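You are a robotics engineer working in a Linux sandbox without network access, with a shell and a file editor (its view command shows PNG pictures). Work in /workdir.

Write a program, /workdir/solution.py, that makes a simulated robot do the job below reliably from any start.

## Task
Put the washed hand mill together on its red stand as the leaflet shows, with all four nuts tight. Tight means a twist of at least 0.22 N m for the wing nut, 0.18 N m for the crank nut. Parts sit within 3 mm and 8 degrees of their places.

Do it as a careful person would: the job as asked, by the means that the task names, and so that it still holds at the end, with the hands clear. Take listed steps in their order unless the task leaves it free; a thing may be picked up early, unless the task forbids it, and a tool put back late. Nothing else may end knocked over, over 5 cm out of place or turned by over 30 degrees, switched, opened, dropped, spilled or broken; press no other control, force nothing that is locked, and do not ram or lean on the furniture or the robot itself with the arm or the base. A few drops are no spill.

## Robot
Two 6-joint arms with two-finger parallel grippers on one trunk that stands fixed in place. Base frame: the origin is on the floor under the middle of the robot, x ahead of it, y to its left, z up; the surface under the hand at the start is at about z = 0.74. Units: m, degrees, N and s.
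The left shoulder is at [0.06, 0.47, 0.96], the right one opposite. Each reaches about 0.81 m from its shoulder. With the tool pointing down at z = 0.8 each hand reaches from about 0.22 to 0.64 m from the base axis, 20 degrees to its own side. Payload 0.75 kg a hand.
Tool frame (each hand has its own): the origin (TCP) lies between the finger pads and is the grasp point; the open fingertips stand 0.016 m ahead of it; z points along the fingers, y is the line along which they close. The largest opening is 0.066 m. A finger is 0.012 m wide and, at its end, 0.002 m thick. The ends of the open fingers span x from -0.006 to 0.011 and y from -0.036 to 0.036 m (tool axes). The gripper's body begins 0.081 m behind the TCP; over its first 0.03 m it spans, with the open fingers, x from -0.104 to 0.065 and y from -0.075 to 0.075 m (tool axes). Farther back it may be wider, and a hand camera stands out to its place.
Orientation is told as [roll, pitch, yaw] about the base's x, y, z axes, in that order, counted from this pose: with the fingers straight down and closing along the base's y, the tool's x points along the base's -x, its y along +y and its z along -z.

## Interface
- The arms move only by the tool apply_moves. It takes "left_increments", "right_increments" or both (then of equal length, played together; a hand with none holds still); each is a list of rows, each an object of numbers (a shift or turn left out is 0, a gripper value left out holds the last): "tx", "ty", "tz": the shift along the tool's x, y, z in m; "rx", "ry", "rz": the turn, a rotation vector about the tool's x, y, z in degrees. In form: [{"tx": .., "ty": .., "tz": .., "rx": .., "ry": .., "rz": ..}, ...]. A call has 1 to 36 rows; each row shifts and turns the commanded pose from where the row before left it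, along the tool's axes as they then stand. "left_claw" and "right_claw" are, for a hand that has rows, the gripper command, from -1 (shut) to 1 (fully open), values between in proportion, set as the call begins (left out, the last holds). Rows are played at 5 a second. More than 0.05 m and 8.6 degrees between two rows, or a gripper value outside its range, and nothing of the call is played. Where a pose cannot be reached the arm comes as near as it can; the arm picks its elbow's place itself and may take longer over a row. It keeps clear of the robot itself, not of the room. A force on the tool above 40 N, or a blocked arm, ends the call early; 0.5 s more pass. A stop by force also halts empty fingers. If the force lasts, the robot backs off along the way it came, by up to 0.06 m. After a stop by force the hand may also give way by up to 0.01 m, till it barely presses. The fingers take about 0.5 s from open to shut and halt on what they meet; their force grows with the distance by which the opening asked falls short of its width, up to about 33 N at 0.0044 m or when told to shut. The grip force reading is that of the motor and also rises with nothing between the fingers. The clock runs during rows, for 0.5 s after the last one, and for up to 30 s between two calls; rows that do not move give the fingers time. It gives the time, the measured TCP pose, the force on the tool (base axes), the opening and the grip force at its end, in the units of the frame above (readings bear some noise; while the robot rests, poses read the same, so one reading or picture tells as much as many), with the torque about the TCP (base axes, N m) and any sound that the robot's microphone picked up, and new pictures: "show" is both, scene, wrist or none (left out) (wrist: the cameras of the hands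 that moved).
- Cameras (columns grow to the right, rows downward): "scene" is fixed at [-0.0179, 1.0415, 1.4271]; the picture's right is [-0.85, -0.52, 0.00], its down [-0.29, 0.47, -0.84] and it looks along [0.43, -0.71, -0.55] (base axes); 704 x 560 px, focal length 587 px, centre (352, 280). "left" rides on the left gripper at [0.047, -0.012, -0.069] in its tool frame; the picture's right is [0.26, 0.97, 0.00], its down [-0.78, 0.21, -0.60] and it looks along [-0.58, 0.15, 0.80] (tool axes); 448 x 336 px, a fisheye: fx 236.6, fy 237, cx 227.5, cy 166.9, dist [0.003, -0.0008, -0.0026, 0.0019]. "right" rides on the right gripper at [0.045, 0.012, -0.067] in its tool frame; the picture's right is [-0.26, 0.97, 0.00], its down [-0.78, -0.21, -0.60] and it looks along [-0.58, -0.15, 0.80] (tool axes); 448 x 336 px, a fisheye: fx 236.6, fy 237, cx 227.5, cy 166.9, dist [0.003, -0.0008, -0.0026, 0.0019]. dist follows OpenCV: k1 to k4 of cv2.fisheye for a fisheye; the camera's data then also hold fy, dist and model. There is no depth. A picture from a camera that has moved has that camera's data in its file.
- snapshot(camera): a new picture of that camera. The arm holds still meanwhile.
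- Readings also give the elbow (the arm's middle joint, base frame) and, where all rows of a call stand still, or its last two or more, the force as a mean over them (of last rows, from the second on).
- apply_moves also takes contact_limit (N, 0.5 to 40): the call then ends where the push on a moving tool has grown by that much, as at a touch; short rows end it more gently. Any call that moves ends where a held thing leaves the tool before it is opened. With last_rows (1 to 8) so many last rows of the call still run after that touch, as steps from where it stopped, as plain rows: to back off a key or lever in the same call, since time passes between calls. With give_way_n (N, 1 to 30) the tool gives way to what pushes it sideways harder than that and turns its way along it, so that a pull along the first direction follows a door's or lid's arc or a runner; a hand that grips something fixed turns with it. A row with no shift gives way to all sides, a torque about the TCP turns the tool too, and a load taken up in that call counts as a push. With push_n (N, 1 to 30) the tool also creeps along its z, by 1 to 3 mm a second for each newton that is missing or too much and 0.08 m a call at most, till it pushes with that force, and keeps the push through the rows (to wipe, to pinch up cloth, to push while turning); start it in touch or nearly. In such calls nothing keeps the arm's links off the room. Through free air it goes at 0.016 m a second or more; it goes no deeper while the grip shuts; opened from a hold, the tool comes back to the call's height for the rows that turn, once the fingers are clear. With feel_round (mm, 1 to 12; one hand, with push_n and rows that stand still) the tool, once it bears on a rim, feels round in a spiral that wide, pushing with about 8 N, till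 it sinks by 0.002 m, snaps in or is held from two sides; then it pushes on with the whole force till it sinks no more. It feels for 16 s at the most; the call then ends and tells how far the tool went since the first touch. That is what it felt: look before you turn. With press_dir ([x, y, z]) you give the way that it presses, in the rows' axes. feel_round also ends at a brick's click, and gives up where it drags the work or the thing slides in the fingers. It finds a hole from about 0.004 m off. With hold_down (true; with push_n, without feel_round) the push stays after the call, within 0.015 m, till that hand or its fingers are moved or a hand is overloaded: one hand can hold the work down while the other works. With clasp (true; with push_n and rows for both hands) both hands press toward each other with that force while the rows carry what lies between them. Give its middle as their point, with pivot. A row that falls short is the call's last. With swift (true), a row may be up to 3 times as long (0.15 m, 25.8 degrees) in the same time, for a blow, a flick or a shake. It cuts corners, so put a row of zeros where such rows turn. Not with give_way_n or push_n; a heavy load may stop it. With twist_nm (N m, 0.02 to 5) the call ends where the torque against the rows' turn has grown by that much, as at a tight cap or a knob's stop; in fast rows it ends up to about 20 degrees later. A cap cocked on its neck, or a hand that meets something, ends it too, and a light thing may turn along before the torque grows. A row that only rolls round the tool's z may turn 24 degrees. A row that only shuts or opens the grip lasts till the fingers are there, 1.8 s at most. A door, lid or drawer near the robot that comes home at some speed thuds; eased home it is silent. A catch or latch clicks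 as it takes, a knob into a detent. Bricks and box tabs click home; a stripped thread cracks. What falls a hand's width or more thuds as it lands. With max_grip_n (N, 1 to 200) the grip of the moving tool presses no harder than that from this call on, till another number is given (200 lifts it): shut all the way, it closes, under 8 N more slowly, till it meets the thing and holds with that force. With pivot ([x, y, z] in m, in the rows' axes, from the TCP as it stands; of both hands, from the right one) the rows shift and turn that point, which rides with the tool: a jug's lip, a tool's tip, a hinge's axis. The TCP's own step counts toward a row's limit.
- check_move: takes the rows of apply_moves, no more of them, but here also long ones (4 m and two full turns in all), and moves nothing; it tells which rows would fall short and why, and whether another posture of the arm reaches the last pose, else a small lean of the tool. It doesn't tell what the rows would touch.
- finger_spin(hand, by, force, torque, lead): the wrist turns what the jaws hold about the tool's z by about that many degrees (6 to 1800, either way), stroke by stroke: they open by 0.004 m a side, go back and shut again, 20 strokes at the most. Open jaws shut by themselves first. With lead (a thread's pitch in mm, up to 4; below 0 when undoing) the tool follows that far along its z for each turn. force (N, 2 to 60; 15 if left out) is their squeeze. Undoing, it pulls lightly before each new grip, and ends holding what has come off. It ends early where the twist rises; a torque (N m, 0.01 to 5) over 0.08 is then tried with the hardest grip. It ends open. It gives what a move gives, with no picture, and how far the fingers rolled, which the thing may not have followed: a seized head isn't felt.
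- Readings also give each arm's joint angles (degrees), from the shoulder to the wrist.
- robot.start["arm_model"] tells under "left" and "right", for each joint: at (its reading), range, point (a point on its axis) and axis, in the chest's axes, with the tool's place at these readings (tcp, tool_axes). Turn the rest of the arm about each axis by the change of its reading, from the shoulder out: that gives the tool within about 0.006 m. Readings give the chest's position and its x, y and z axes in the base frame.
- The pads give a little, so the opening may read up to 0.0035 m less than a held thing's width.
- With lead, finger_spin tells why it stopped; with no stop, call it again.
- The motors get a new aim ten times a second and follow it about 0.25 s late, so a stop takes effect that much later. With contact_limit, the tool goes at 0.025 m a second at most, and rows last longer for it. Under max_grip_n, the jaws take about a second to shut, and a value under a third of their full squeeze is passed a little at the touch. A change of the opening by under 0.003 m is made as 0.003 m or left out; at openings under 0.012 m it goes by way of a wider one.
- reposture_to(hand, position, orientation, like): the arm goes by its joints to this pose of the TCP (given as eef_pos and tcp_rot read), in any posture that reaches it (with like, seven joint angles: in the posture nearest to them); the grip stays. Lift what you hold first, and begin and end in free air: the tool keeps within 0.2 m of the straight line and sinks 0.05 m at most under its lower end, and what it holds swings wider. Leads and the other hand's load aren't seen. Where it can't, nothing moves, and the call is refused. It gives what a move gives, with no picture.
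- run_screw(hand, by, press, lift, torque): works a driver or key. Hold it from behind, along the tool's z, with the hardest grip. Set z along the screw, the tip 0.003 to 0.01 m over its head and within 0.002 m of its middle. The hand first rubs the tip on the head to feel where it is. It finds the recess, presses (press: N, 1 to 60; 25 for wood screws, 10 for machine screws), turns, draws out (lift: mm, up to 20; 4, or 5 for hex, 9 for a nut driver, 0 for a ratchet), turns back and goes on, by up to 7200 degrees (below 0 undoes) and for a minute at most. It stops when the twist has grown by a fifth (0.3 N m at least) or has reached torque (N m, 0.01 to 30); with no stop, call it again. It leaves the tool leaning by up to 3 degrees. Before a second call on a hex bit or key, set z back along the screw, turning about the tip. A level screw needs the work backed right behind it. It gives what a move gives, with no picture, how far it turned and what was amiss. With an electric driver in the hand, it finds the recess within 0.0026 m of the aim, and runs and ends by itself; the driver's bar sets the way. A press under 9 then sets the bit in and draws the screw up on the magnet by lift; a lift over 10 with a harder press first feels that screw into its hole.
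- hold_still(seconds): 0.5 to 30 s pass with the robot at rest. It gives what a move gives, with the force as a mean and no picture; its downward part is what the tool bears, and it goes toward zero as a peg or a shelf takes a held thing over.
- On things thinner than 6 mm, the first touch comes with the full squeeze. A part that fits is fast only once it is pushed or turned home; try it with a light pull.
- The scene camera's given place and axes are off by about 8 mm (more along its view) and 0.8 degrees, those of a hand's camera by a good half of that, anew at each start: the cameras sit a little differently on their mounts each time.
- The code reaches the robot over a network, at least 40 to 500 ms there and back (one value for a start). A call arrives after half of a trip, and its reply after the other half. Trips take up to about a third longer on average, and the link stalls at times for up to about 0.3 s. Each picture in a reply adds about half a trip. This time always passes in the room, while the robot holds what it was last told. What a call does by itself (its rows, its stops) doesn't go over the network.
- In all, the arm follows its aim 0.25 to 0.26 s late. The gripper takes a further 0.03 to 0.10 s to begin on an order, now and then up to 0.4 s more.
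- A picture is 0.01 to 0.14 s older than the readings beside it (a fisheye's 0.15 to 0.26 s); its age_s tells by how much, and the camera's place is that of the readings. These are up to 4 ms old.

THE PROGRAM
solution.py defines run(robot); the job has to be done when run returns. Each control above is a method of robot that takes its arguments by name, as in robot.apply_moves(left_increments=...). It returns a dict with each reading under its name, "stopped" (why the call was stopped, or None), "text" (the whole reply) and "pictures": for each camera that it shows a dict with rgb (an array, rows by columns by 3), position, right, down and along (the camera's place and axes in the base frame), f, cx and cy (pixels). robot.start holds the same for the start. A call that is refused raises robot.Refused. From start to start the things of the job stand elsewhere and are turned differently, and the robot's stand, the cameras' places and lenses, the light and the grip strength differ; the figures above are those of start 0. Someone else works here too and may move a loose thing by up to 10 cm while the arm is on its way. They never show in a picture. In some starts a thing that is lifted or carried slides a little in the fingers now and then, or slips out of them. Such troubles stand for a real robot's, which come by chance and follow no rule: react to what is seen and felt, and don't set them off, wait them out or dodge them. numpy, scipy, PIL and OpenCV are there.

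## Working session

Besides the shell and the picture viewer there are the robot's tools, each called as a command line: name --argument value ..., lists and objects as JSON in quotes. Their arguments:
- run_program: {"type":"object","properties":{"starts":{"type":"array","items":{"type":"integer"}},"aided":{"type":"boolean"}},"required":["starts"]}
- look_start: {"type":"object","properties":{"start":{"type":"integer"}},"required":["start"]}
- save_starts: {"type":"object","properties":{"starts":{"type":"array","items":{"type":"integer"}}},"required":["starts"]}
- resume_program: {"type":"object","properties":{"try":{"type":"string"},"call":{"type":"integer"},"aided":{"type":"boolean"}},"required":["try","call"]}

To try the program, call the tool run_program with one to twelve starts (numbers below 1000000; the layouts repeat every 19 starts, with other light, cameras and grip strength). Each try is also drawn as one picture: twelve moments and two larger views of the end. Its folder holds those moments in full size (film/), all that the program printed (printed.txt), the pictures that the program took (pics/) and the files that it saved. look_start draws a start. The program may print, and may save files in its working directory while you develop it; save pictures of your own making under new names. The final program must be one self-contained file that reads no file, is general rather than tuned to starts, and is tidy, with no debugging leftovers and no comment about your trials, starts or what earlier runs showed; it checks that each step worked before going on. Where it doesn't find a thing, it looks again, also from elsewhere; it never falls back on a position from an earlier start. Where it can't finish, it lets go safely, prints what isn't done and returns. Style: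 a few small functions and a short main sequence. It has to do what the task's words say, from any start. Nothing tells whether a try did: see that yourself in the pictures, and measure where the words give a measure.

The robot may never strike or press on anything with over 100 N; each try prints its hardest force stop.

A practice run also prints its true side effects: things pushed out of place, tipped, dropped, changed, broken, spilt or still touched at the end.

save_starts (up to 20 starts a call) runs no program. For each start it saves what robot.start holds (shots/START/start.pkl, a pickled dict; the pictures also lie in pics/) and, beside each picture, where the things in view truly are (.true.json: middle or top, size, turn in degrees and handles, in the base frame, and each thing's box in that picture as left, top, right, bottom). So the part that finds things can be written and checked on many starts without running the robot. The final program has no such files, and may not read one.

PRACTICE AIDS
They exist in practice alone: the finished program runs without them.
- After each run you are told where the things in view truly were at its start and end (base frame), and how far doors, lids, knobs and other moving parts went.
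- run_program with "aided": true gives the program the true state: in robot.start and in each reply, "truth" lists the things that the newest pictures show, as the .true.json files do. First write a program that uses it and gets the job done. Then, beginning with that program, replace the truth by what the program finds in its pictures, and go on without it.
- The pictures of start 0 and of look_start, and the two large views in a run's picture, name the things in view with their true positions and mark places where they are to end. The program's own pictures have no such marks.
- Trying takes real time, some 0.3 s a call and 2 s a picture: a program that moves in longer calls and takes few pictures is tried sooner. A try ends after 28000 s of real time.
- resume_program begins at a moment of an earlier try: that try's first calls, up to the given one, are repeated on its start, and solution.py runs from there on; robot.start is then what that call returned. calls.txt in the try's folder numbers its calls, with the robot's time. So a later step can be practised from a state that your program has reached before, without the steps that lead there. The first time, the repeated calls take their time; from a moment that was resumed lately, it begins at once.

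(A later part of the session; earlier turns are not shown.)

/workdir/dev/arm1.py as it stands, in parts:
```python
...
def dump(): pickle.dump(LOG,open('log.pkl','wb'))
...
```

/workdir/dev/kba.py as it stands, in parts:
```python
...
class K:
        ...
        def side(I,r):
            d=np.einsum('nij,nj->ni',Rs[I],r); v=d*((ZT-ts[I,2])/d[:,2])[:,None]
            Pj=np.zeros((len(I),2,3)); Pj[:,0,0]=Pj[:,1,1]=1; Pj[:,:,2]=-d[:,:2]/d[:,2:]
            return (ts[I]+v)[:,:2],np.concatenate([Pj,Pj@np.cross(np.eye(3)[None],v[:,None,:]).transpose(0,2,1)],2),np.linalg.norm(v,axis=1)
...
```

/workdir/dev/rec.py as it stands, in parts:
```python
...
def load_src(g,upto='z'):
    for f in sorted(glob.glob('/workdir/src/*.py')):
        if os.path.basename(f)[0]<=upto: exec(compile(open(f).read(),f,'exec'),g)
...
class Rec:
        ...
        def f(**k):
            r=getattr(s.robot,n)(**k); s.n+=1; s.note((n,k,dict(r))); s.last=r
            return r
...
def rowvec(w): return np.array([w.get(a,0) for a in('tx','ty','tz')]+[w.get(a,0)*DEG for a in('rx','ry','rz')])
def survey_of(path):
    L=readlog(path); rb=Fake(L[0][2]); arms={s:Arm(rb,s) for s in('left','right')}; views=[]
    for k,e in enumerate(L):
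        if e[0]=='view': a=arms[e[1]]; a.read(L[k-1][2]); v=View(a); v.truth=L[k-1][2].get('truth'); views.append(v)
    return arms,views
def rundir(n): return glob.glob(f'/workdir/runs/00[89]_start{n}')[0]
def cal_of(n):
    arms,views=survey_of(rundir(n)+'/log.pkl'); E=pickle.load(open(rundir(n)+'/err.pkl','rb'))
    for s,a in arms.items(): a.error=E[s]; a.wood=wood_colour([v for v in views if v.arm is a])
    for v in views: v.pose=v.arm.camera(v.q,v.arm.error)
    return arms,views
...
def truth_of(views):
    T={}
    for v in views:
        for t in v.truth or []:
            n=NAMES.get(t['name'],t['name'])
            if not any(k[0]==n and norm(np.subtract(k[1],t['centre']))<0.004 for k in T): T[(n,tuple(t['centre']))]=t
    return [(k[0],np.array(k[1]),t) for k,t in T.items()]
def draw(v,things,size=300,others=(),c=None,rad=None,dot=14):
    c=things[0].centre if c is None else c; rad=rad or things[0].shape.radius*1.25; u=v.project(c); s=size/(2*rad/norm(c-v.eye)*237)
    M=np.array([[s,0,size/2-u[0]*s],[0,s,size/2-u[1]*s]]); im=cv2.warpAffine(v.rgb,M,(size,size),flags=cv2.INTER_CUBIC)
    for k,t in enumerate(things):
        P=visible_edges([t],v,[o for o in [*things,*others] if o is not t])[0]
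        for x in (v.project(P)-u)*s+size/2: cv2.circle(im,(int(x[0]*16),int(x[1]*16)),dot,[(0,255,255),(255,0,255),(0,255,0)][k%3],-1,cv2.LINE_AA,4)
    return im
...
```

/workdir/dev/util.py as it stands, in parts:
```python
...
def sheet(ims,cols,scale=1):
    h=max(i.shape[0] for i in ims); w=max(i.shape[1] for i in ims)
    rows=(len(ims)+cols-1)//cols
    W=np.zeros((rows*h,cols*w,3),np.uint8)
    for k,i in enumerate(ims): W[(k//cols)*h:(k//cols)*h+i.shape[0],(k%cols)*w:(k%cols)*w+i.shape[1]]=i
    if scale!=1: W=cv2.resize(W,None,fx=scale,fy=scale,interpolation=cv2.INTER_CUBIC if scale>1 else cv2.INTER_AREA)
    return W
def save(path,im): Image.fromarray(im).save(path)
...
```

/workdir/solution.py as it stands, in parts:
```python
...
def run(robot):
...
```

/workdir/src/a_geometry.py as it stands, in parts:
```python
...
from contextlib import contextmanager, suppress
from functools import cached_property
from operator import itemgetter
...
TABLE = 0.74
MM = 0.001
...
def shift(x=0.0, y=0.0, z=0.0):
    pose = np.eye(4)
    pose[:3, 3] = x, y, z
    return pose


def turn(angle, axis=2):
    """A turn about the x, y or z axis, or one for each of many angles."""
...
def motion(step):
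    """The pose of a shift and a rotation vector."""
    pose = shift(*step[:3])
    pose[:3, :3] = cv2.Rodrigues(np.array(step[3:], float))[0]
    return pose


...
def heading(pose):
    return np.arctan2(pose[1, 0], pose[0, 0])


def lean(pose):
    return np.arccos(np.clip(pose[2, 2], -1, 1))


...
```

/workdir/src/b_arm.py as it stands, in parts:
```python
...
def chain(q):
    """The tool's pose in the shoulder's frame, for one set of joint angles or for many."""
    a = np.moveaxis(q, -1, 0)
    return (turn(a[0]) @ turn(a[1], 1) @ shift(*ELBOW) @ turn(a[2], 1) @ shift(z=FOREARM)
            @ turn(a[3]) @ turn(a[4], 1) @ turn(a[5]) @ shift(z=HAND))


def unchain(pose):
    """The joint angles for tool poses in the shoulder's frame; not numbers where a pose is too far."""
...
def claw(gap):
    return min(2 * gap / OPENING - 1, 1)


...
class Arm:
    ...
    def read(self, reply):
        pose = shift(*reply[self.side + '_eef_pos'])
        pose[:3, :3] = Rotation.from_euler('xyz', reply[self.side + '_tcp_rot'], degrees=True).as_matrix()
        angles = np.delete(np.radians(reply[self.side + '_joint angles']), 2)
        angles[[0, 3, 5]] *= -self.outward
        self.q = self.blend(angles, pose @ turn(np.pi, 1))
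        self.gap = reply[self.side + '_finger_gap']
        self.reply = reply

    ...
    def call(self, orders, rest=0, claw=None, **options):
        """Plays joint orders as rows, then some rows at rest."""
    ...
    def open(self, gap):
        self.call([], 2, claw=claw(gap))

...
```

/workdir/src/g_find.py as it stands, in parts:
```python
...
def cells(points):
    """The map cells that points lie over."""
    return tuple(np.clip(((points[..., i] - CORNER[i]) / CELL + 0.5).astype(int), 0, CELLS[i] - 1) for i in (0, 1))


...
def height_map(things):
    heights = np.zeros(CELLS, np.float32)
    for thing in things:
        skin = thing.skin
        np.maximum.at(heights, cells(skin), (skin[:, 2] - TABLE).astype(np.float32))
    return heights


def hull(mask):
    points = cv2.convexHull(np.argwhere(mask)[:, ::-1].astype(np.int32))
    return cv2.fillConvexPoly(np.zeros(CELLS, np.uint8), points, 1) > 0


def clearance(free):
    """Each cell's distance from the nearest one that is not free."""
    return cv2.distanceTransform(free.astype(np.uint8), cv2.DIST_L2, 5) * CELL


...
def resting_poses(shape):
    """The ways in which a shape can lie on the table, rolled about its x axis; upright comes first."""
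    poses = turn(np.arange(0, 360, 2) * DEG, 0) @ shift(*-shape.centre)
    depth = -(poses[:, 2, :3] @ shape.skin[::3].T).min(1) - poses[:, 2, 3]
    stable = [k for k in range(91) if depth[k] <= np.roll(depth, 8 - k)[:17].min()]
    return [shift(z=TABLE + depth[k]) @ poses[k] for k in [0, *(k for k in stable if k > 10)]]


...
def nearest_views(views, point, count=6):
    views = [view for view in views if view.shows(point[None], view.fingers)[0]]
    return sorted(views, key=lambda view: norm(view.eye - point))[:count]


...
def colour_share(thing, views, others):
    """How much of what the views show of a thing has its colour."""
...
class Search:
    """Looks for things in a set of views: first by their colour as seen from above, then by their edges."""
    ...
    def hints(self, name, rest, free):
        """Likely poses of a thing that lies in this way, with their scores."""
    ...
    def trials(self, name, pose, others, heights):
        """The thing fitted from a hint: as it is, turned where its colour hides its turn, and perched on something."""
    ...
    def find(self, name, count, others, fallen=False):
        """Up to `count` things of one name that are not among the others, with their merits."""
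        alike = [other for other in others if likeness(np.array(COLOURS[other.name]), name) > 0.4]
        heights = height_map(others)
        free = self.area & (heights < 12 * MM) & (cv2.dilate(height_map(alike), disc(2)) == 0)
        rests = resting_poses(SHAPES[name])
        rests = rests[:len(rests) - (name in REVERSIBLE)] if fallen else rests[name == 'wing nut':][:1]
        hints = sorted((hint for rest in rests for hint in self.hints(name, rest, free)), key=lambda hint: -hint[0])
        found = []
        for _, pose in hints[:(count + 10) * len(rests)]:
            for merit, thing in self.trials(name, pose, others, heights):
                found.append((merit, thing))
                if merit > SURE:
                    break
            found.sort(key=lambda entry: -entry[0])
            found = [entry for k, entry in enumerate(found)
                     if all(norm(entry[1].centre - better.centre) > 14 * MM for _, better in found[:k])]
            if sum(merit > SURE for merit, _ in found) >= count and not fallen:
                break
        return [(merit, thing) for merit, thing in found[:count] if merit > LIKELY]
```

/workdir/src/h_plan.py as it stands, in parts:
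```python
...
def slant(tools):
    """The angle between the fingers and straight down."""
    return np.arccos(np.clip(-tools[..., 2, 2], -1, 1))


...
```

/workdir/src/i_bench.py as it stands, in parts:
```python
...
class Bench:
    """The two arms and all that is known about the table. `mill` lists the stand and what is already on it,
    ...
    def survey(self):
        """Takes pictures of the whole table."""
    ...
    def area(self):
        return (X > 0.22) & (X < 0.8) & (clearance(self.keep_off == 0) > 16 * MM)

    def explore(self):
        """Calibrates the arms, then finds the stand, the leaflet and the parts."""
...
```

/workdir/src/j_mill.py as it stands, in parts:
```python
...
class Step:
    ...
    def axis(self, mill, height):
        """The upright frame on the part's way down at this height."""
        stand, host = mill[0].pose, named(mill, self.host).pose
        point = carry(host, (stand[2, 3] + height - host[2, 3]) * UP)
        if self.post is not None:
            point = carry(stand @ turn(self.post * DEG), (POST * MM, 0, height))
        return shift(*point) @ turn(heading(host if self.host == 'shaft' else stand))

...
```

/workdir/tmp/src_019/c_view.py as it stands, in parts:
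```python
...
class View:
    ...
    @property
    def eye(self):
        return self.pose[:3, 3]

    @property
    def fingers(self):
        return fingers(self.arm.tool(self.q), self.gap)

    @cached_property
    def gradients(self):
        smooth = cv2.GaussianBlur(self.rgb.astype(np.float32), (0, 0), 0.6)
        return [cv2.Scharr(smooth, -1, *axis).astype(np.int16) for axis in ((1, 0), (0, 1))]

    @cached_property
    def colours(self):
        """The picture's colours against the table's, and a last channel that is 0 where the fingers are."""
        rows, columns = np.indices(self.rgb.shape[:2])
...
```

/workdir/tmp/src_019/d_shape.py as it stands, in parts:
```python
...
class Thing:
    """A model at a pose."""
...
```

```bash
cd /workdir && for f in dev/harness.py dev/state.py dev/mock.py dev/rec.py dev/brief.sh tmp/p2.py tmp/w1.py; do echo "#### $f"; cat $f; done; cat solution.py | head -60; ls runs tmp
```

```text
#### dev/harness.py
exec(open('/workdir/dev/rec.py').read()); load_src(globals())
np.set_printoptions(precision=2,suppress=True,linewidth=200,formatter={'float':lambda x:'%.2f'%x})
import re,traceback,inspect
START=int(re.search(r'start(\d+)',os.getcwd()).group(1)) if 'start' in os.getcwd() else 0
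ROBOT=None; SHOTS=[]
def six(v): return np.r_[v[:3]/MM,v[3:]/DEG]
LOG=open('say.txt','w')
def say(*a): print(f'[{ROBOT.n if ROBOT else 0}]',*['%.3g'%x if isinstance(x,float) else x for x in a],flush=True,file=LOG)
def checkpoint(bench,tag,**extra):
    st=dict(things=[(t.name,t.pose) for t in bench.things],mill=[bench.things.index(t) for t in bench.mill],leaflet=bench.leaflet,ground=bench.ground,extra=extra,
      arms=[dict(error=a.error,lead=a.lead,doubt=a.doubt,order=a.order,mount=a.mount,wood=a.wood,hold=a.hold,load=bench.things.index(a.load) if a.load else None) for a in bench.arms])
    pickle.dump(st,open(f'ck_{ROBOT.n}.pkl','wb')); say('checkpoint',tag)
def dev_bench(robot,ck=None,dog=3000):
    global ROBOT; watchdog(dog); ROBOT=robot=Rec(robot)
    if ck:
        st=pickle.load(open(ck,'rb')); robot.n=int(re.search(r'ck_(\d+)',ck).group(1)); s0=pickle.load(open(f'/workdir/shots/{START}/start.pkl','rb'))
        robot.start={**robot.start,'pictures':s0['pictures']}; b=Bench(robot); b.things=[Thing(*t) for t in st['things']]; b.mill=[b.things[i] for i in st['mill']]; b.leaflet=st['leaflet']; b.ground=st['ground']; b.extra=st['extra']
        for a,d in zip(b.arms,st['arms']): a.__dict__.update(d); a.load=None if d['load'] is None else b.things[d['load']]
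        return b
    b=Bench(robot); E=pickle.load(open(rundir(START)+'/err.pkl','rb')); W=pickle.load(open('/workdir/tmp/woods.pkl','rb'))[START]
    for a in b.arms: a.error=E[a.side]; a.wood=W[a.side]
    F,b.leaflet=pickle.load(open(f'/workdir/tmp/found{START}.pkl','rb')); b.things=[Thing(*f) for f in F]; b.mill=b.things[:1]; b.ground=hull(height_map(b.things))
    for a in b.arms: a.follow([parking(a)])
    return b
_fit=fit; VERBOSE=[True]
def fit(things,views,frame,leeway,others=(),reach=6):
    move,s=_fit(things,views,frame,leeway,others,reach); who=sys._getframe(1).f_code.co_name
    if VERBOSE[0] and who not in('best_turn',) and not any(f.function=='find' for f in inspect.stack(0)[:6]) and not(who=='adjust' and sys._getframe(2).f_code.co_name=='weigh' and reach==6):
        say('   fit',who,things[-1].name,len(views),'sup %.2f'%s,six(between(frame,move@frame)))
        T=[Thing(t.name,move@t.pose) for t in things]
        for v in views[:2]: SHOTS.append(label(draw(v,T,260,others,rad=min(max(T[0].shape.radius*1.3,0.022),0.09),dot=11),f'{ROBOT.n if ROBOT else 0} {who} {s:.2f}'))
    return move,s
def flush_shots(name='shots'):
    for k in range(0,len(SHOTS),24): save(f'{name}{k//24}.png',sheet(SHOTS[k:k+24],6))
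_glide=Arm.glide
def glide(self,pose,*a,**k):
    h=self.tool(); _glide(self,pose,*a,**k); T=self.tool(); tip=lambda P:carry(P,TIP*UP)
    if VERBOSE[0]: say('   glide',(tip(pose)-tip(h))/MM,'miss',(tip(T)-tip(pose))/MM,'%.1fdeg'%(norm(between(T,pose)[3:])/DEG))
Arm.glide=glide

def guarded(f):
    def run(robot):
        try: f(robot)
        except Exception: say(traceback.format_exc()); print('FAILED',traceback.format_exc().splitlines()[-1])
        finally: flush_shots()
    return run
#### dev/state.py
exec(open('/workdir/dev/rec.py').read()); load_src(globals())
np.set_printoptions(precision=1,suppress=True,linewidth=200)
def state(run,ck,call=None):
    L=readlog(run+'/log.pkl'); st=pickle.load(open(f'{run}/ck_{ck}.pkl','rb')); n=int(run.rsplit('start',1)[1])
    b=Bench(Fake(pickle.load(open(f'/workdir/shots/{n%19}/start.pkl','rb')) if len(L[0][2]['pictures'])<2 else L[0][2])); b.things=[Thing(*t) for t in st['things']]; b.mill=[b.things[i] for i in st['mill']]; b.leaflet=st['leaflet']; b.ground=st['ground']
    for a,d in zip(b.arms,st['arms']): a.__dict__.update(d); a.load=None; a.read(L[call if call else -1][2])
    return b,L
#### dev/mock.py
import sys,pickle,os,json,numpy as np
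exec(open('/workdir/dev/rec.py').read()); G={}; load_src(G,'b')
from scipy.spatial.transform import Rotation as Rot
class Mock:
    Refused=ValueError
    def __init__(s,n):
        s.start=pickle.load(open(f'/workdir/shots/{n}/start.pkl','rb')); s.start['truth']=json.load(open(f'/workdir/shots/{n}/pics/000_scene.true.json'))['things']
        s.A={h:G['Arm'](s,h) for h in('left','right')}; s.P={h:G['chain'](a.q) for h,a in s.A.items()}; s.n=0; s.pics=0; s.rows=0
    def apply_moves(s,**k):
        s.n+=1; r=dict(s.start); s.pics+= 'show' in k
        for h in s.P:
            for w in k.get(h+'_increments',[]):
                v=np.array([w.get(a,0) for a in('tx','ty','tz','rx','ry','rz')]); assert np.linalg.norm(v[:3])<=0.05 and np.linalg.norm(v[3:])<=8.6,v
                s.P[h]=s.P[h]@G['motion'](np.r_[v[:3],np.radians(v[3:])]); s.rows+=1
            T=s.A[h].shoulder@s.P[h]; r[h+'_eef_pos']=T[:3,3]; r[h+'_tcp_rot']=Rot.from_matrix((T@G['turn'](np.pi,1))[:3,:3]).as_euler('xyz',degrees=True)
            q=np.degrees(G['unchain'](s.P[h])); q[[0,3,5]]*=-s.A[h].outward; r[h+'_joint angles']=np.insert(q,2,0)
        return r
    def __getattr__(s,n): return lambda **k: s.apply_moves()
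os.chdir('/workdir/tmp'); g={}; exec(open('/workdir/solution.py').read(),g); m=Mock(int(sys.argv[1])); g['run'](m); print('calls',m.n,'pics',m.pics,'rows',m.rows)
#### dev/rec.py
# development helpers: loads the modules, logs replies, watchdog
sys_=__import__("sys"); sys_.path.insert(0,"/workdir/dev")
import glob,pickle,signal,time,sys,os
def load_src(g,upto='z'):
    for f in sorted(glob.glob('/workdir/src/*.py')):
        if os.path.basename(f)[0]<=upto: exec(compile(open(f).read(),f,'exec'),g)
def watchdog(sec):
    def _dog(*a): raise RuntimeError('watchdog')
    signal.signal(signal.SIGALRM,_dog); signal.alarm(sec)
class Rec:
    def __init__(s,robot,name='log.pkl'):
        s.robot=robot; s.start=robot.start; s.Refused=robot.Refused; s.f=open(name,'wb'); s.n=0; s.note(('start',{},robot.start)); s.truth=robot.start.get('truth')
    def note(s,x): pickle.dump(x,s.f); s.f.flush()
    def __getattr__(s,n):
        def f(**k):
            r=getattr(s.robot,n)(**k); s.n+=1; s.note((n,k,dict(r))); s.last=r
            return r
        return f
def readlog(path):
    f=open(path,'rb'); out=[]
    try:
        while True: out.append(pickle.load(f))
    except EOFError: return out
class Fake:
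    def __init__(s,start): s.start=start; s.Refused=ValueError
def rowvec(w): return np.array([w.get(a,0) for a in('tx','ty','tz')]+[w.get(a,0)*DEG for a in('rx','ry','rz')])
def survey_of(path):
    L=readlog(path); rb=Fake(L[0][2]); arms={s:Arm(rb,s) for s in('left','right')}; views=[]
    for k,e in enumerate(L):
        if e[0]=='view': a=arms[e[1]]; a.read(L[k-1][2]); v=View(a); v.truth=L[k-1][2].get('truth'); views.append(v)
    return arms,views
def rundir(n): return glob.glob(f'/workdir/runs/00[89]_start{n}')[0]
def cal_of(n):
    arms,views=survey_of(rundir(n)+'/log.pkl'); E=pickle.load(open(rundir(n)+'/err.pkl','rb'))
    for s,a in arms.items(): a.error=E[s]; a.wood=wood_colour([v for v in views if v.arm is a])
    for v in views: v.pose=v.arm.camera(v.q,v.arm.error)
    return arms,views
from util import sheet,save,plots
NAMES={'flanged bush':'bush','mill shaft':'shaft','meal sweeper':'sweeper','round grinding plate':'round plate','feed auger':'auger','guard ring':'guard','three-eared grinding plate':'eared plate','brass spacer':'spacer','rubber buffer':'buffer','mill hopper':'hopper','mill crank':'crank','wing nut':'wing nut'}
def truth_of(views):
    T={}
    for v in views:
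        for t in v.truth or []:
            n=NAMES.get(t['name'],t['name'])
            if not any(k[0]==n and norm(np.subtract(k[1],t['centre']))<0.004 for k in T): T[(n,tuple(t['centre']))]=t
    return [(k[0],np.array(k[1]),t) for k,t in T.items()]
def draw(v,things,size=300,others=(),c=None,rad=None,dot=14):
    c=things[0].centre if c is None else c; rad=rad or things[0].shape.radius*1.25; u=v.project(c); s=size/(2*rad/norm(c-v.eye)*237)
    M=np.array([[s,0,size/2-u[0]*s],[0,s,size/2-u[1]*s]]); im=cv2.warpAffine(v.rgb,M,(size,size),flags=cv2.INTER_CUBIC)
    for k,t in enumerate(things):
        P=visible_edges([t],v,[o for o in [*things,*others] if o is not t])[0]
        for x in (v.project(P)-u)*s+size/2: cv2.circle(im,(int(x[0]*16),int(x[1]*16)),dot,[(0,255,255),(255,0,255),(0,255,0)][k%3],-1,cv2.LINE_AA,4)
    return im
def label(im,t): cv2.putText(im,str(t),(3,13),0,0.45,(0,0,0),3,cv2.LINE_AA); cv2.putText(im,str(t),(3,13),0,0.45,(255,255,255),1,cv2.LINE_AA); return im
#### dev/brief.sh
#!/bin/bash
grep -v "^\[[0-9]*\]    \(fit\|glide\)\|^ \|^$\|checkpoint" $1/say.txt | cut -c1-${2:-130} | awk '/ peck /{printf "p%s ",$3;next} /\] nut /{printf "n%.1f ",$3;next} / twist /{printf "t%.2f ",$4;next} {print}'
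#### tmp/p2.py
exec(open('/workdir/dev/rec.py').read()); load_src(globals())
np.set_printoptions(precision=2,suppress=True,linewidth=220)
for n in map(int,sys.argv[1:]):
    b=Bench(Fake(pickle.load(open(f'shots/{n}/start.pkl','rb'))))
    F,b.leaflet=pickle.load(open(f'tmp/found{n}.pkl','rb')); b.things=[Thing(*f) for f in F]; b.mill=b.things[:1]; b.ground=hull(height_map(b.things)); print('start',n,end=': '); t0=time.time()
    for step in STEPS:
        th=next((t for t in b.others(*b.mill) if t.name==step.name),None)
        if th is None: continue
        print(step.name[:3],end=' ')
        for k in range(3):
            c,hold,gap,goal,arm=direct_plan(b,step,th)
            if c<3.5 or k==2: break
            grip=WING_TIPS if th.name=='wing nut' and lean(th.pose)>30*DEG else GRIPS[th.name]
            p=ferry_plan(b,step,th,grip)
            if not np.isfinite(p[0]): break
            print('f%s%.0f(%d)'%(p[4].side[0],p[0],round(lean(p[3])/DEG)),end=' '); th.pose=upright(p[3])
        S=step.axis(b.mill,step.seat)
        if np.isfinite(c): print('%s%.0f t%d d%d'%(arm.side[0].upper(),c,slant(goal@hold)/DEG,round((goal[2,3]-S[2,3])/MM)),end='|')
        else: print('--',end='|'); goal=S
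        th.pose=goal.copy(); th.pose[2,3]=S[2,3]; b.mill.append(th)
    print('%.0fs'%(time.time()-t0),flush=True)
#### tmp/w1.py
exec(open('/workdir/dev/state.py').read()); say=print
b,L=state('runs/016_start0',399); S=b.mill[0].pose.copy(); b.things=b.mill
for xy in ((0.5,0.26),(0.5,0.21),(0.45,-0.04),(0.46,-0.04)):
    d=shift(*(np.array(xy)-b.mill[0].pose[:2,3]))
    for t in b.mill: t.pose=d@t.pose
    b.leaflet*=0
    for st in STEPS[13:16]+STEPS[18:]:
        t0=time.time(); wrench_posture(b,st,Thing(st.name,np.eye(4)),GRIPS[st.name])
    print('%.1fs'%(time.time()-t0))
exec(open('/workdir/dev/harness.py').read())
KP=np.array([43,265,227,78,37,10.4])
def pressing(arm,force):
    J=(arm.tool(arm.q+1e-5*np.eye(6))[:,:3,3]-arm.tool()[:3,3])/1e-5
    return J@force/KP
def truth(arm,tag):
    T={t['name']:t for t in arm.reply.get('truth',[])}
    say('TRUTH',tag,*[(n[-6:],np.round(np.array(T[n]['centre'])*1000,1).tolist(),T[n].get('turn',T[n].get('yaw'))) for n in T if 'crank' in n or 'shaft' in n])
@guarded
def run(robot):
    b=dev_bench(robot,'/workdir/runs/019_start0/ck_913.pkl',dog=1500); VERBOSE[0]=False
    step=STEPS[-1]; arm=b.arms[1]; nut=arm.load; grip=GRIPS['crank nut']; angles=b.extra['angles']
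    arm.look(); say(arm.reply.get('truth',[None])[0]); say([t['name'] for t in arm.reply.get('truth',[])]); truth(arm,'in')
    arm.follow(arm.joints(step.axis(b.mill, step.clear - 7 * MM) @ turn(angles) @ arm.hold), free=False)
    arm.look(); truth(arm,'first')
    nut.pose = step.axis(b.mill, step.clear - 5 * MM); arm.load=None
    out=unit((nut.pose[:3,3]-arm.shoulder[:3,3])*(1,1,0))
    for side,down in [(2,0),(4,0),(0,4),(4,2),(4,2),(4,2),(4,2),(6,0),(6,0),(8,0),(8,2),(10,0)]:
        q=arm.joints(shift(*(nut.pose@grip.point)[:3,3])@turn(np.pi,1)@shift(z=-grip.pinch[2,3])); q[5]=-150*DEG
        arm.roll(q[5]-arm.q[5],wait=2,claw=claw(SPIN_GAP)); arm.settle(arm.tool(q),1.2*MM,1.2*MM)
        v=arm.look(); truth(arm,'before'); adjust(nut,[v],spread(0.7,0.7,1.5,0.01,0.01,0.01),b.near(nut)); say('nut',(nut.pose[:3,3]-step.axis(b.mill,step.seat)[:3,3])/MM)
        SHOTS.append(label(cv2.resize(v.rgb,(260,260)),f'{side} {down}'))
        arm.call([],3,claw=-1,max_grip_n=200); p0=arm.tool()[:3,3]
        dq=pressing(arm,side*out-down*UP)
        arm.call([arm.order+dq*k/3 for k in(1,2,3)],1); say('pressed',side,down,(arm.tool()[:3,3]-p0)/MM,arm.reply['left_force'])
        tw=[]
        for k in range(6):
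            arm.roll(50*DEG); tw.append(arm.twist())
            if arm.twist()>0.5: break
        say('twist',np.array(tw),arm.reply['left_force'],(arm.tool()[:3,3]-p0)/MM,arm.gap/MM)
        arm.look(); truth(arm,'after')
        arm.call([arm.order-dq*k/3-ROLL*k*DEG for k in(1,2,3)],1)
    arm.open(SPIN_GAP); arm.look(); truth(arm,'end'); arm.glide(shift(z=30*MM)@arm.tool())
runs:
002_start1
003_start0
004_start10
005_start10
006_start0
006_start10
007_start1
007_start10
007_start2
007_start5
008_start0
008_start1
008_start2
008_start3
008_start4
008_start5
008_start6
008_start7
008_start8
008_start9
009_start10
009_start11
009_start12
009_start13
009_start14
009_start15
009_start16
009_start17
009_start18
010_start0
010_start1
011_start0
012_start0
012_start9
013_start0
013_start3
014_start0
015_start0
015_start3
016_start0
017_start0
018_start0
019_start0
020_start0

tmp:
a.png
b.png
c1.py
cal.py
col.pkl
col.py
d1.py
d2.py
d3.py
d4.py
d5.py
det0.pkl
det1.pkl
det10.pkl
det11.pkl
det12.pkl
det13.pkl
det14.pkl
det15.pkl
det16.pkl
det17.pkl
det18.pkl
det2.pkl
det3.pkl
det4.pkl
det5.pkl
det6.pkl
det7.pkl
det8.pkl
det9.pkl
e1.py
f1.py
f2.py
f3.py
f4.py
f5.py
f6.py
fine.txt
found0.pkl
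found1.pkl
found10.pkl
found11.pkl
found12.pkl
found13.pkl
found14.pkl
found15.pkl
found16.pkl
found17.pkl
found18.pkl
found2.pkl
found3.pkl
found4.pkl
found5.pkl
found6.pkl
found7.pkl
found8.pkl
found9.pkl
fr.py
g1.py
g2.py
g3.py
grip.pkl
h1.py
j1.py
j2.py
j3.py
k1.py
k2.py
lay.py
leaf.png
log.pkl
m2.py
mos.py
noise.pkl
o1
o2
p1.py
p2.py
p2a.txt
p2b.txt
p3.py
p4.py
say.txt
sc0.png
sc1.png
sc2.png
sc3.png
sc4.png
shots0.png
sol_steps.py
src_019
v1.py
w1.py
woods.pkl
```

```bash
cd /workdir && df -h . | tail -1 && free -m && du -sh runs && cat > tmp/d1.py <<'EOF'
exec(open('/workdir/dev/rec.py').read()); load_src(globals())
import resource
np.set_printoptions(precision=1,suppress=True,linewidth=220)
rss=lambda: resource.getrusage(resource.RUSAGE_SELF).ru_maxrss//1024
print('import',rss())
for n in map(int,sys.argv[1:]):
    t0=time.time(); arms,views=survey_of(rundir(n)+'/log.pkl'); b=Bench(arms['left'].robot); b.arms=[arms['right'],arms['left']]; b.survey=lambda:views
    _c=calibrate
    def cal(*a,_c=_c):
        r=_c(*a); print(' cal %.2f rss %d %.0fs'%(r,rss(),time.time()-t0),end=''); return r
    calibrate=cal; b.explore(); calibrate=_c
    want={s.name for s in STEPS}; miss={k:sum(s.name==k for s in STEPS)-sum(t.name==k for t in b.things) for k in want}
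    T=truth_of(views); off=[]
    for t in b.things:
        c=[norm((x[1]-t.centre)[:2]) for x in T if x[0]==t.name]
        if c and min(c)>0.02 and t.name!='crank': off.append(t.name)
    print(' start',n,'missing',{k:v for k,v in miss.items() if v},'off',off,'rss',rss(),'%.0fs'%(time.time()-t0),flush=True)
    pickle.dump(([(t.name,t.pose) for t in b.things],b.keep_off),open(f'tmp/found{n}.pkl','wb'))
EOF
export OMP_NUM_THREADS=1; (python3 tmp/d1.py 0 2 4 6 8 10 12 14 16 18 > tmp/o1 2>&1 & python3 tmp/d1.py 7 1 3 5 9 11 13 15 17 > tmp/o2 2>&1; wait); cat tmp/o1 tmp/o2
```

```text
/dev/vda        252G  2.9G   79G   4% /
               total        used        free      shared  buff/cache   available
Mem:            3984         336        3687          13         168        3647
Swap:              0           0           0
1.4G	runs
import 102
 cal 0.93 rss 221 19s start 0 missing {} off ['wing nut', 'wing nut'] rss 324 31s
 cal 0.82 rss 325 17s start 2 missing {} off ['wing nut', 'wing nut'] rss 326 31s
 cal 0.82 rss 326 21s start 4 missing {} off ['eared plate', 'wing nut'] rss 333 41s
 cal 0.78 rss 333 19s start 6 missing {} off ['wing nut', 'wing nut'] rss 343 31s
 cal 0.71 rss 343 21s start 8 missing {} off ['wing nut', 'wing nut'] rss 343 35s
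 cal 0.74 rss 343 19s start 10 missing {} off ['eared plate', 'wing nut', 'wing nut'] rss 343 31s
 cal 0.74 rss 343 13s start 12 missing {} off ['wing nut'] rss 343 26s
 cal 0.83 rss 343 21s start 14 missing {} off ['eared plate', 'wing nut', 'wing nut'] rss 343 34s
 cal 0.99 rss 343 21s start 16 missing {} off ['eared plate', 'wing nut', 'wing nut'] rss 343 33s
 cal 0.91 rss 343 18s start 18 missing {} off ['eared plate', 'wing nut'] rss 343 32s
import 101
 cal 0.87 rss 222 20s start 7 missing {'buffer': 1, 'auger': 1} off ['eared plate', 'wing nut', 'wing nut'] rss 319 35s
 cal 1.03 rss 320 18s start 1 missing {} off ['eared plate'] rss 320 30s
 cal 0.89 rss 320 18s start 3 missing {} off ['eared plate', 'wing nut', 'wing nut'] rss 320 35s
 cal 0.82 rss 320 15s start 5 missing {} off ['wing nut', 'wing nut'] rss 332 29s
 cal 0.85 rss 332 20s start 9 missing {} off ['wing nut'] rss 347 32s
 cal 1.06 rss 347 19s start 11 missing {} off ['eared plate', 'wing nut', 'wing nut'] rss 347 35s
 cal 0.76 rss 347 20s start 13 missing {} off ['eared plate', 'guard', 'wing nut'] rss 347 34s
 cal 0.79 rss 347 20s start 15 missing {} off ['eared plate', 'wing nut', 'wing nut'] rss 347 33s
 cal 0.75 rss 347 14s start 17 missing {} off ['eared plate', 'wing nut', 'wing nut'] rss 349 27s
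```

```bash
cd /workdir && sed -i 's/^from functools import cached_property/from functools import lru_cache/' src/a_geometry.py && sed -i 's/^    @cached_property/    @property\n    @lru_cache(12)/' src/c_view.py && cat > tmp/d2.py <<'EOF'
exec(open('/workdir/dev/rec.py').read()); load_src(globals())
np.set_printoptions(precision=3,suppress=True,linewidth=220)
arms,views=cal_of(7); F,ko=pickle.load(open('tmp/found7.pkl','rb')); things=[Thing(*f) for f in F]
for t in things: print(t.name,t.centre)
T=truth_of(views); a=[x for x in T if x[0]=='auger'][0]; print(a)
vs=nearest_views(views,a[1]); th=Thing('auger',shift(*a[1][:2],TABLE))
s=Search(views,(X>0.22)&(X<0.8)&(clearance(ko==0)>16*MM)); print('area',s.area[cells(a[1])])
h=s.hints('auger',resting_poses(SHAPES['auger'])[0],s.area&(height_map(things)<0.012)); h.sort(key=lambda x:-x[0])
for k,(sc,p) in enumerate(h[:30]): print(k,'%.2f'%sc,p[:2,3],'<--' if norm(p[:2,3]-a[1][:2])<0.02 else '')
ims=[]
for m,t in s.trials('auger',th.pose,things,height_map(things)): print(m,t.centre,colour_share(t,vs,[])); ims+=[draw(v,[t],240) for v in vs]
save('tmp/a.png',sheet(ims,6))
EOF
export OMP_NUM_THREADS=1; python3 tmp/d1.py 7 & python3 tmp/d2.py; wait
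```

```text
stand [0.457 0.358 0.761]
hopper [0.585 0.778 0.779]
eared plate [0.618 0.545 0.744]
round plate [0.344 0.521 0.744]
guard [0.367 0.808 0.76 ]
crank [ 0.623 -0.049  0.762]
sweeper [ 0.461 -0.005  0.753]
crank nut [ 0.591 -0.153  0.75 ]
block [0.546 0.148 0.754]
shaft [0.546 0.174 0.819]
bush [ 0.416 -0.124  0.767]
spacer [0.37  0.229 0.753]
spacer [0.343 0.272 0.753]
spacer [0.501 0.174 0.752]
buffer [ 0.289 -0.096  0.745]
buffer [ 0.315 -0.02   0.744]
wing nut [0.399 0.173 0.75 ]
wing nut [0.334 0.713 0.749]
wing nut [0.679 0.332 0.749]
('auger', array([0.666, 0.271, 0.76 ]), {'name': 'feed auger', 'centre': [0.666, 0.271, 0.76], 'size': [0.036, 0.036, 0.04], 'yaw': -177.0, 'tilt': 0, 'foot_top_z': [0.74, 0.78]})
area True
0 0.35 [0.236 0.91 ] 
1 0.31 [0.336 0.696] 
2 0.24 [ 0.236 -0.454] 
3 0.24 [0.236 0.604] 
4 0.24 [0.314 0.516] 
5 0.23 [0.236 0.76 ] 
6 0.23 [ 0.576 -0.164] 
7 0.23 [0.236 0.796] 
8 0.23 [0.236 0.728] 
9 0.23 [0.236 0.844] 
10 0.22 [0.236 0.706] 
11 0.22 [0.236 0.5  ] 
12 0.22 [0.324 0.546] 
13 0.20 [0.678 0.334] 
14 0.19 [0.236 0.652] 
15 0.19 [0.676 0.262] <--
16 0.18 [0.376 0.528] 
17 0.18 [0.538 0.222] 
18 0.18 [0.372 0.502] 
19 0.18 [0.236 0.406] 
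20 0.17 [0.69  0.246] 
21 0.17 [0.234 0.386] 
22 0.17 [0.236 0.484] 
23 0.17 [0.236 0.468] 
24 0.17 [0.398 0.174] 
25 0.17 [0.34 0.49] 
26 0.16 [0.576 0.53 ] 
27 0.15 [0.654 0.266] <--
28 0.15 [0.236 0.434] 
29 0.14 [0.542 0.58 ] 
0.5951945503300852 [0.672 0.266 0.759] 0.38526788
0.5892800467249459 [0.672 0.266 0.759] 0.38377076
import 102
 cal 0.87 rss 222 18s start 7 missing {'buffer': 1, 'auger': 1} off ['eared plate', 'wing nut', 'wing nut'] rss 240 35s
```

```bash
cd /workdir && sed -i 's/for _, pose in hints\[:(count + 10) \* len(rests)\]:/for _, pose in hints[:count + 30]:/' src/g_find.py && cat > dev/trace.py <<'EOF'
# tracing by monkeypatch; needs say()
import functools
def wrap_fn(owner,name,before=None,after=None):
    g=globals(); f=g[name] if owner is None else getattr(owner,name)
    @functools.wraps(f)
    def w(*a,**k):
        if before: before(*a,**k)
        try: r=f(*a,**k)
        except (Trouble,Missing) as e:
            if not getattr(e,'told',0): e.told=1; say('!!',name,type(e).__name__,e)
            raise
        if after: after(r,*a,**k)
        return r
    if owner is None: g[name]=w
    else: setattr(owner,name,w)
def where(t): return '(%.0f,%.0f,%.0f l%.0f)'%(*((t.centre-TABLE*UP)/MM),lean(t.pose)/DEG)
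def plan_text(p,t):
    if not np.isfinite(p.cost): return 'inf'
    return '%s%.1f g%d t%.0f/%.0f'%(p.arm.side[0].upper(),p.cost,GRIPS[t.name].index(p.grip),slant(t.pose@p.hold)/DEG,slant(p.goal@p.hold)/DEG)
wrap_fn(None,'install',lambda b,s:say('== install',s.name,s.post if s.post is not None else ''))
wrap_fn(None,'ferry',lambda b,t,p,r:say('ferry',t.name,where(t),plan_text(p,t),'->',where(Thing(t.name,r))))
wrap_fn(None,'make_ready',None,lambda p,b,s,t:say('ready',t.name,where(t),plan_text(p,t),'slide %.0f'%((p.goal[2,3]-s.axis(b.mill,s.seat)[2,3])/MM)))
wrap_fn(None,'wrench_posture',None,lambda r,*a:say('wrench',r[0].side,'tilt %.0f'%(lean(r[1])/DEG)))
for n in('put_on','enter','tighten','grasp_nut','point_crank','is_seated','route'): wrap_fn(None,n)
for n in('take','set_down','locate','search','withdraw'): wrap_fn(Bench,n)
for n in('glide','call'): wrap_fn(Arm,n)
EOF
cat > dev/mock.py <<'EOF'
# runs the whole job on a kinematic mock with perfect sight
exec(open('/workdir/dev/rec.py').read()); load_src(globals())
import traceback,resource
V='-v' in sys.argv
def say(*a):
    s=' '.join(map(str,a))
    if V: print(s,flush=True)
    elif s.startswith('=='): print('|',s[11:14],end=' ')
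    elif s.startswith('ready'): print(s.split(') ')[1].replace(' g0','').replace('slide ','d'),end=' ')
    elif s.startswith('ferry'): print('f(%s %s)'%(s[6:9],' '.join(s.split(') ')[1].split()[:2])),end=' ')
    elif s.startswith('wrench'): print('w'+s[7]+s.split()[-1],end=' ')
    else: print('\n   ',s,end=' ')
exec(open('/workdir/dev/trace.py').read())
class Mock:
    Refused=ZeroDivisionError
    def __init__(s,n):
        s.start=pickle.load(open(f'/workdir/shots/{n}/start.pkl','rb'))
        s.A={h:Arm(s,h) for h in('left','right')}; s.P={h:chain(a.order) for h,a in s.A.items()}; s.n=s.pics=s.rows=0; s.gap={h:0.066 for h in s.A}; s.side={h:np.zeros(6) for h in s.A}
    def apply_moves(s,**k):
        s.n+=1; r=dict(s.start,stopped=None,text=''); s.pics+='show' in k
        for h in s.P:
            rows=k.get(h+'_increments',[]); assert len(rows)<=36 and (rows or h+'_claw' not in k)
            for w in rows:
                v=rowvec(w); assert np.isfinite(v).all() and norm(v[:3])<=0.05 and (norm(v[3:])<=8.6*DEG or norm(v[3:5])<1e-6 and abs(v[5])<=24*DEG),v
                s.P[h]=s.P[h]@motion(v); s.rows+=1
            if h+'_claw' in k: assert -1<=k[h+'_claw']<=1; s.gap[h]=(k[h+'_claw']+1)*0.033
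            q=unchain(s.P[h])+SAG; assert np.isfinite(q).all(),'nan order'
            T=s.A[h].shoulder@chain(q); r[h+'_eef_pos']=T[:3,3]; r[h+'_tcp_rot']=Rotation.from_matrix((T@turn(np.pi,1))[:3,:3]).as_euler('xyz',degrees=True)
            q=np.degrees(q); q[[0,3,5]]*=-s.A[h].outward; r[h+'_joint angles']=np.insert(q,2,0); r[h+'_finger_gap']=s.gap[h]
        return r
SLACK*=0.01
def shut(a,g): a.call([],3,claw=claw(g.width)); return True
Arm.shut=shut; Arm.twist=lambda a:1.0
class View:
    def __init__(s,a): s.q=a.q; s.arm=a
fit=lambda *a,**k:(np.eye(4),0.7); weigh=lambda *a:0.7
def best_turn(t,v,o,d):
    if t.name=='crank': t.pose=shift(*t.pose[:3,3])@turn(heading(B.mill[0].pose)+CRANK_HEADING+(0 if getattr(t,'k',0) else 2.5)); t.k=1
def explore(b):
    global B; B=b; b.survey(); F,b.keep_off=pickle.load(open(f'/workdir/tmp/found{N}.pkl','rb')); b.things=[Thing(*f) for f in F]; b.mill=b.things[:1]; b.ground=hull(height_map(b.things))
Bench.explore=explore
Bench.search=lambda b,name,known,spot=None:Thing(name,shift(0.416,-0.124,TABLE))
for N in [int(a) for a in sys.argv[1:] if a.isdigit()]:
    t0=time.time(); m=Mock(N); print('start',N,end=': ')
    try: run(m)
    except Exception: traceback.print_exc()
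    print('    calls',m.n,'pics',m.pics,'rows',m.rows,'%.0fs'%(time.time()-t0),'rss',resource.getrusage(resource.RUSAGE_SELF).ru_maxrss//1024,flush=True)
EOF
export OMP_NUM_THREADS=1; python3 tmp/d1.py 7 & timeout 500 python3 dev/mock.py 0 -v; wait
```

```text
start 0: == install bush 
ready bush (313,-73,17 l0) L0.4 g0 t8/8 slide 4
== install shaft 
ready shaft (589,80,79 l0) L1.0 g0 t24/24 slide 0
== install sweeper 
ferry sweeper (414,-147,13 l0) R3.6 g0 t0/0 -> (320,-70,13 l0)
ready sweeper (320,-70,13 l0) L2.4 g0 t24/24 slide 20
== install round plate 
ready round plate (386,378,3 l0) L1.3 g0 t24/24 slide 0
== install auger 
ready auger (396,80,20 l0) L0.0 g0 t0/0 slide 0
== install guard 
ready guard (401,545,20 l0) L1.9 g0 t16/16 slide 16
== install spacer 0
ferry spacer (381,-241,13 l0) R0.7 g0 t0/0 -> (320,-70,13 l0)
ready spacer (320,-70,13 l0) L0.5 g0 t8/8 slide 0
== install spacer 120
ready spacer (393,-81,13 l0) L1.3 g0 t24/24 slide 0
== install spacer 240
ready spacer (506,409,12 l0) L0.3 g0 t0/0 slide 0
== install eared plate 
ready eared plate (585,508,4 l0) L1.0 g0 t24/24 slide 0
== install buffer 0
ready buffer (373,11,5 l0) L0.3 g0 t0/0 slide 4
== install buffer 120
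ferry buffer (575,-124,4 l0) R0.7 g0 t16/16 -> (360,50,4 l0)
ready buffer (360,50,4 l0) L0.2 g0 t0/0 slide 0
== install buffer 240
ready buffer (529,-5,4 l0) L1.9 g0 t24/24 slide 4
== install wing nut 0
ferry wing nut (462,-22,10 l87) L3.6 g1 t39/36 -> (360,390,8 l0)
ready wing nut (360,390,8 l0) L0.5 g0 t0/0 slide 0
wrench left tilt 0
== install wing nut 120
ferry wing nut (526,84,10 l92) L5.0 g1 t21/48 -> (360,390,8 l0)
ready wing nut (360,390,8 l0) L0.5 g0 t0/0 slide 0
wrench left tilt 0
== install wing nut 240
ferry wing nut (592,374,10 l91) L5.0 g1 t19/48 -> (380,450,8 l0)
ready wing nut (380,450,8 l0) L0.5 g0 t0/0 slide 0
wrench left tilt 0
== install hopper 
ready hopper (641,725,39 l0) L0.8 g0 t21/22 slide 0
== install crank 
ferry crank (699,-121,22 l0) R3.0 g0 t32/32 -> (400,30,22 l0)
ready crank (400,30,22 l0) L0.0 g0 t0/0 slide 0
== install crank nut 
ferry crank nut (505,-99,10 l0) R0.1 g0 t8/8 -> (380,10,11 l0)
ready crank nut (380,10,11 l0) L0.0 g0 t0/0 slide 0
wrench left tilt 0
wrench left tilt 0
The mill is put together and its four nuts are tight.
    calls 924 pics 279 rows 6874 36s rss 161
import 102
 cal 0.87 rss 224 19s start 7 missing {} off ['eared plate', 'buffer', 'wing nut', 'wing nut'] rss 238 46s/workdir/src/j_mill.py:99: RuntimeWarning: invalid value encountered in multiply
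  np.repeat(costs[some], 12) + (tilt / (17 * DEG)) ** 2 + (lean(rest) > 30 * DEG) * (4 + righting))
```

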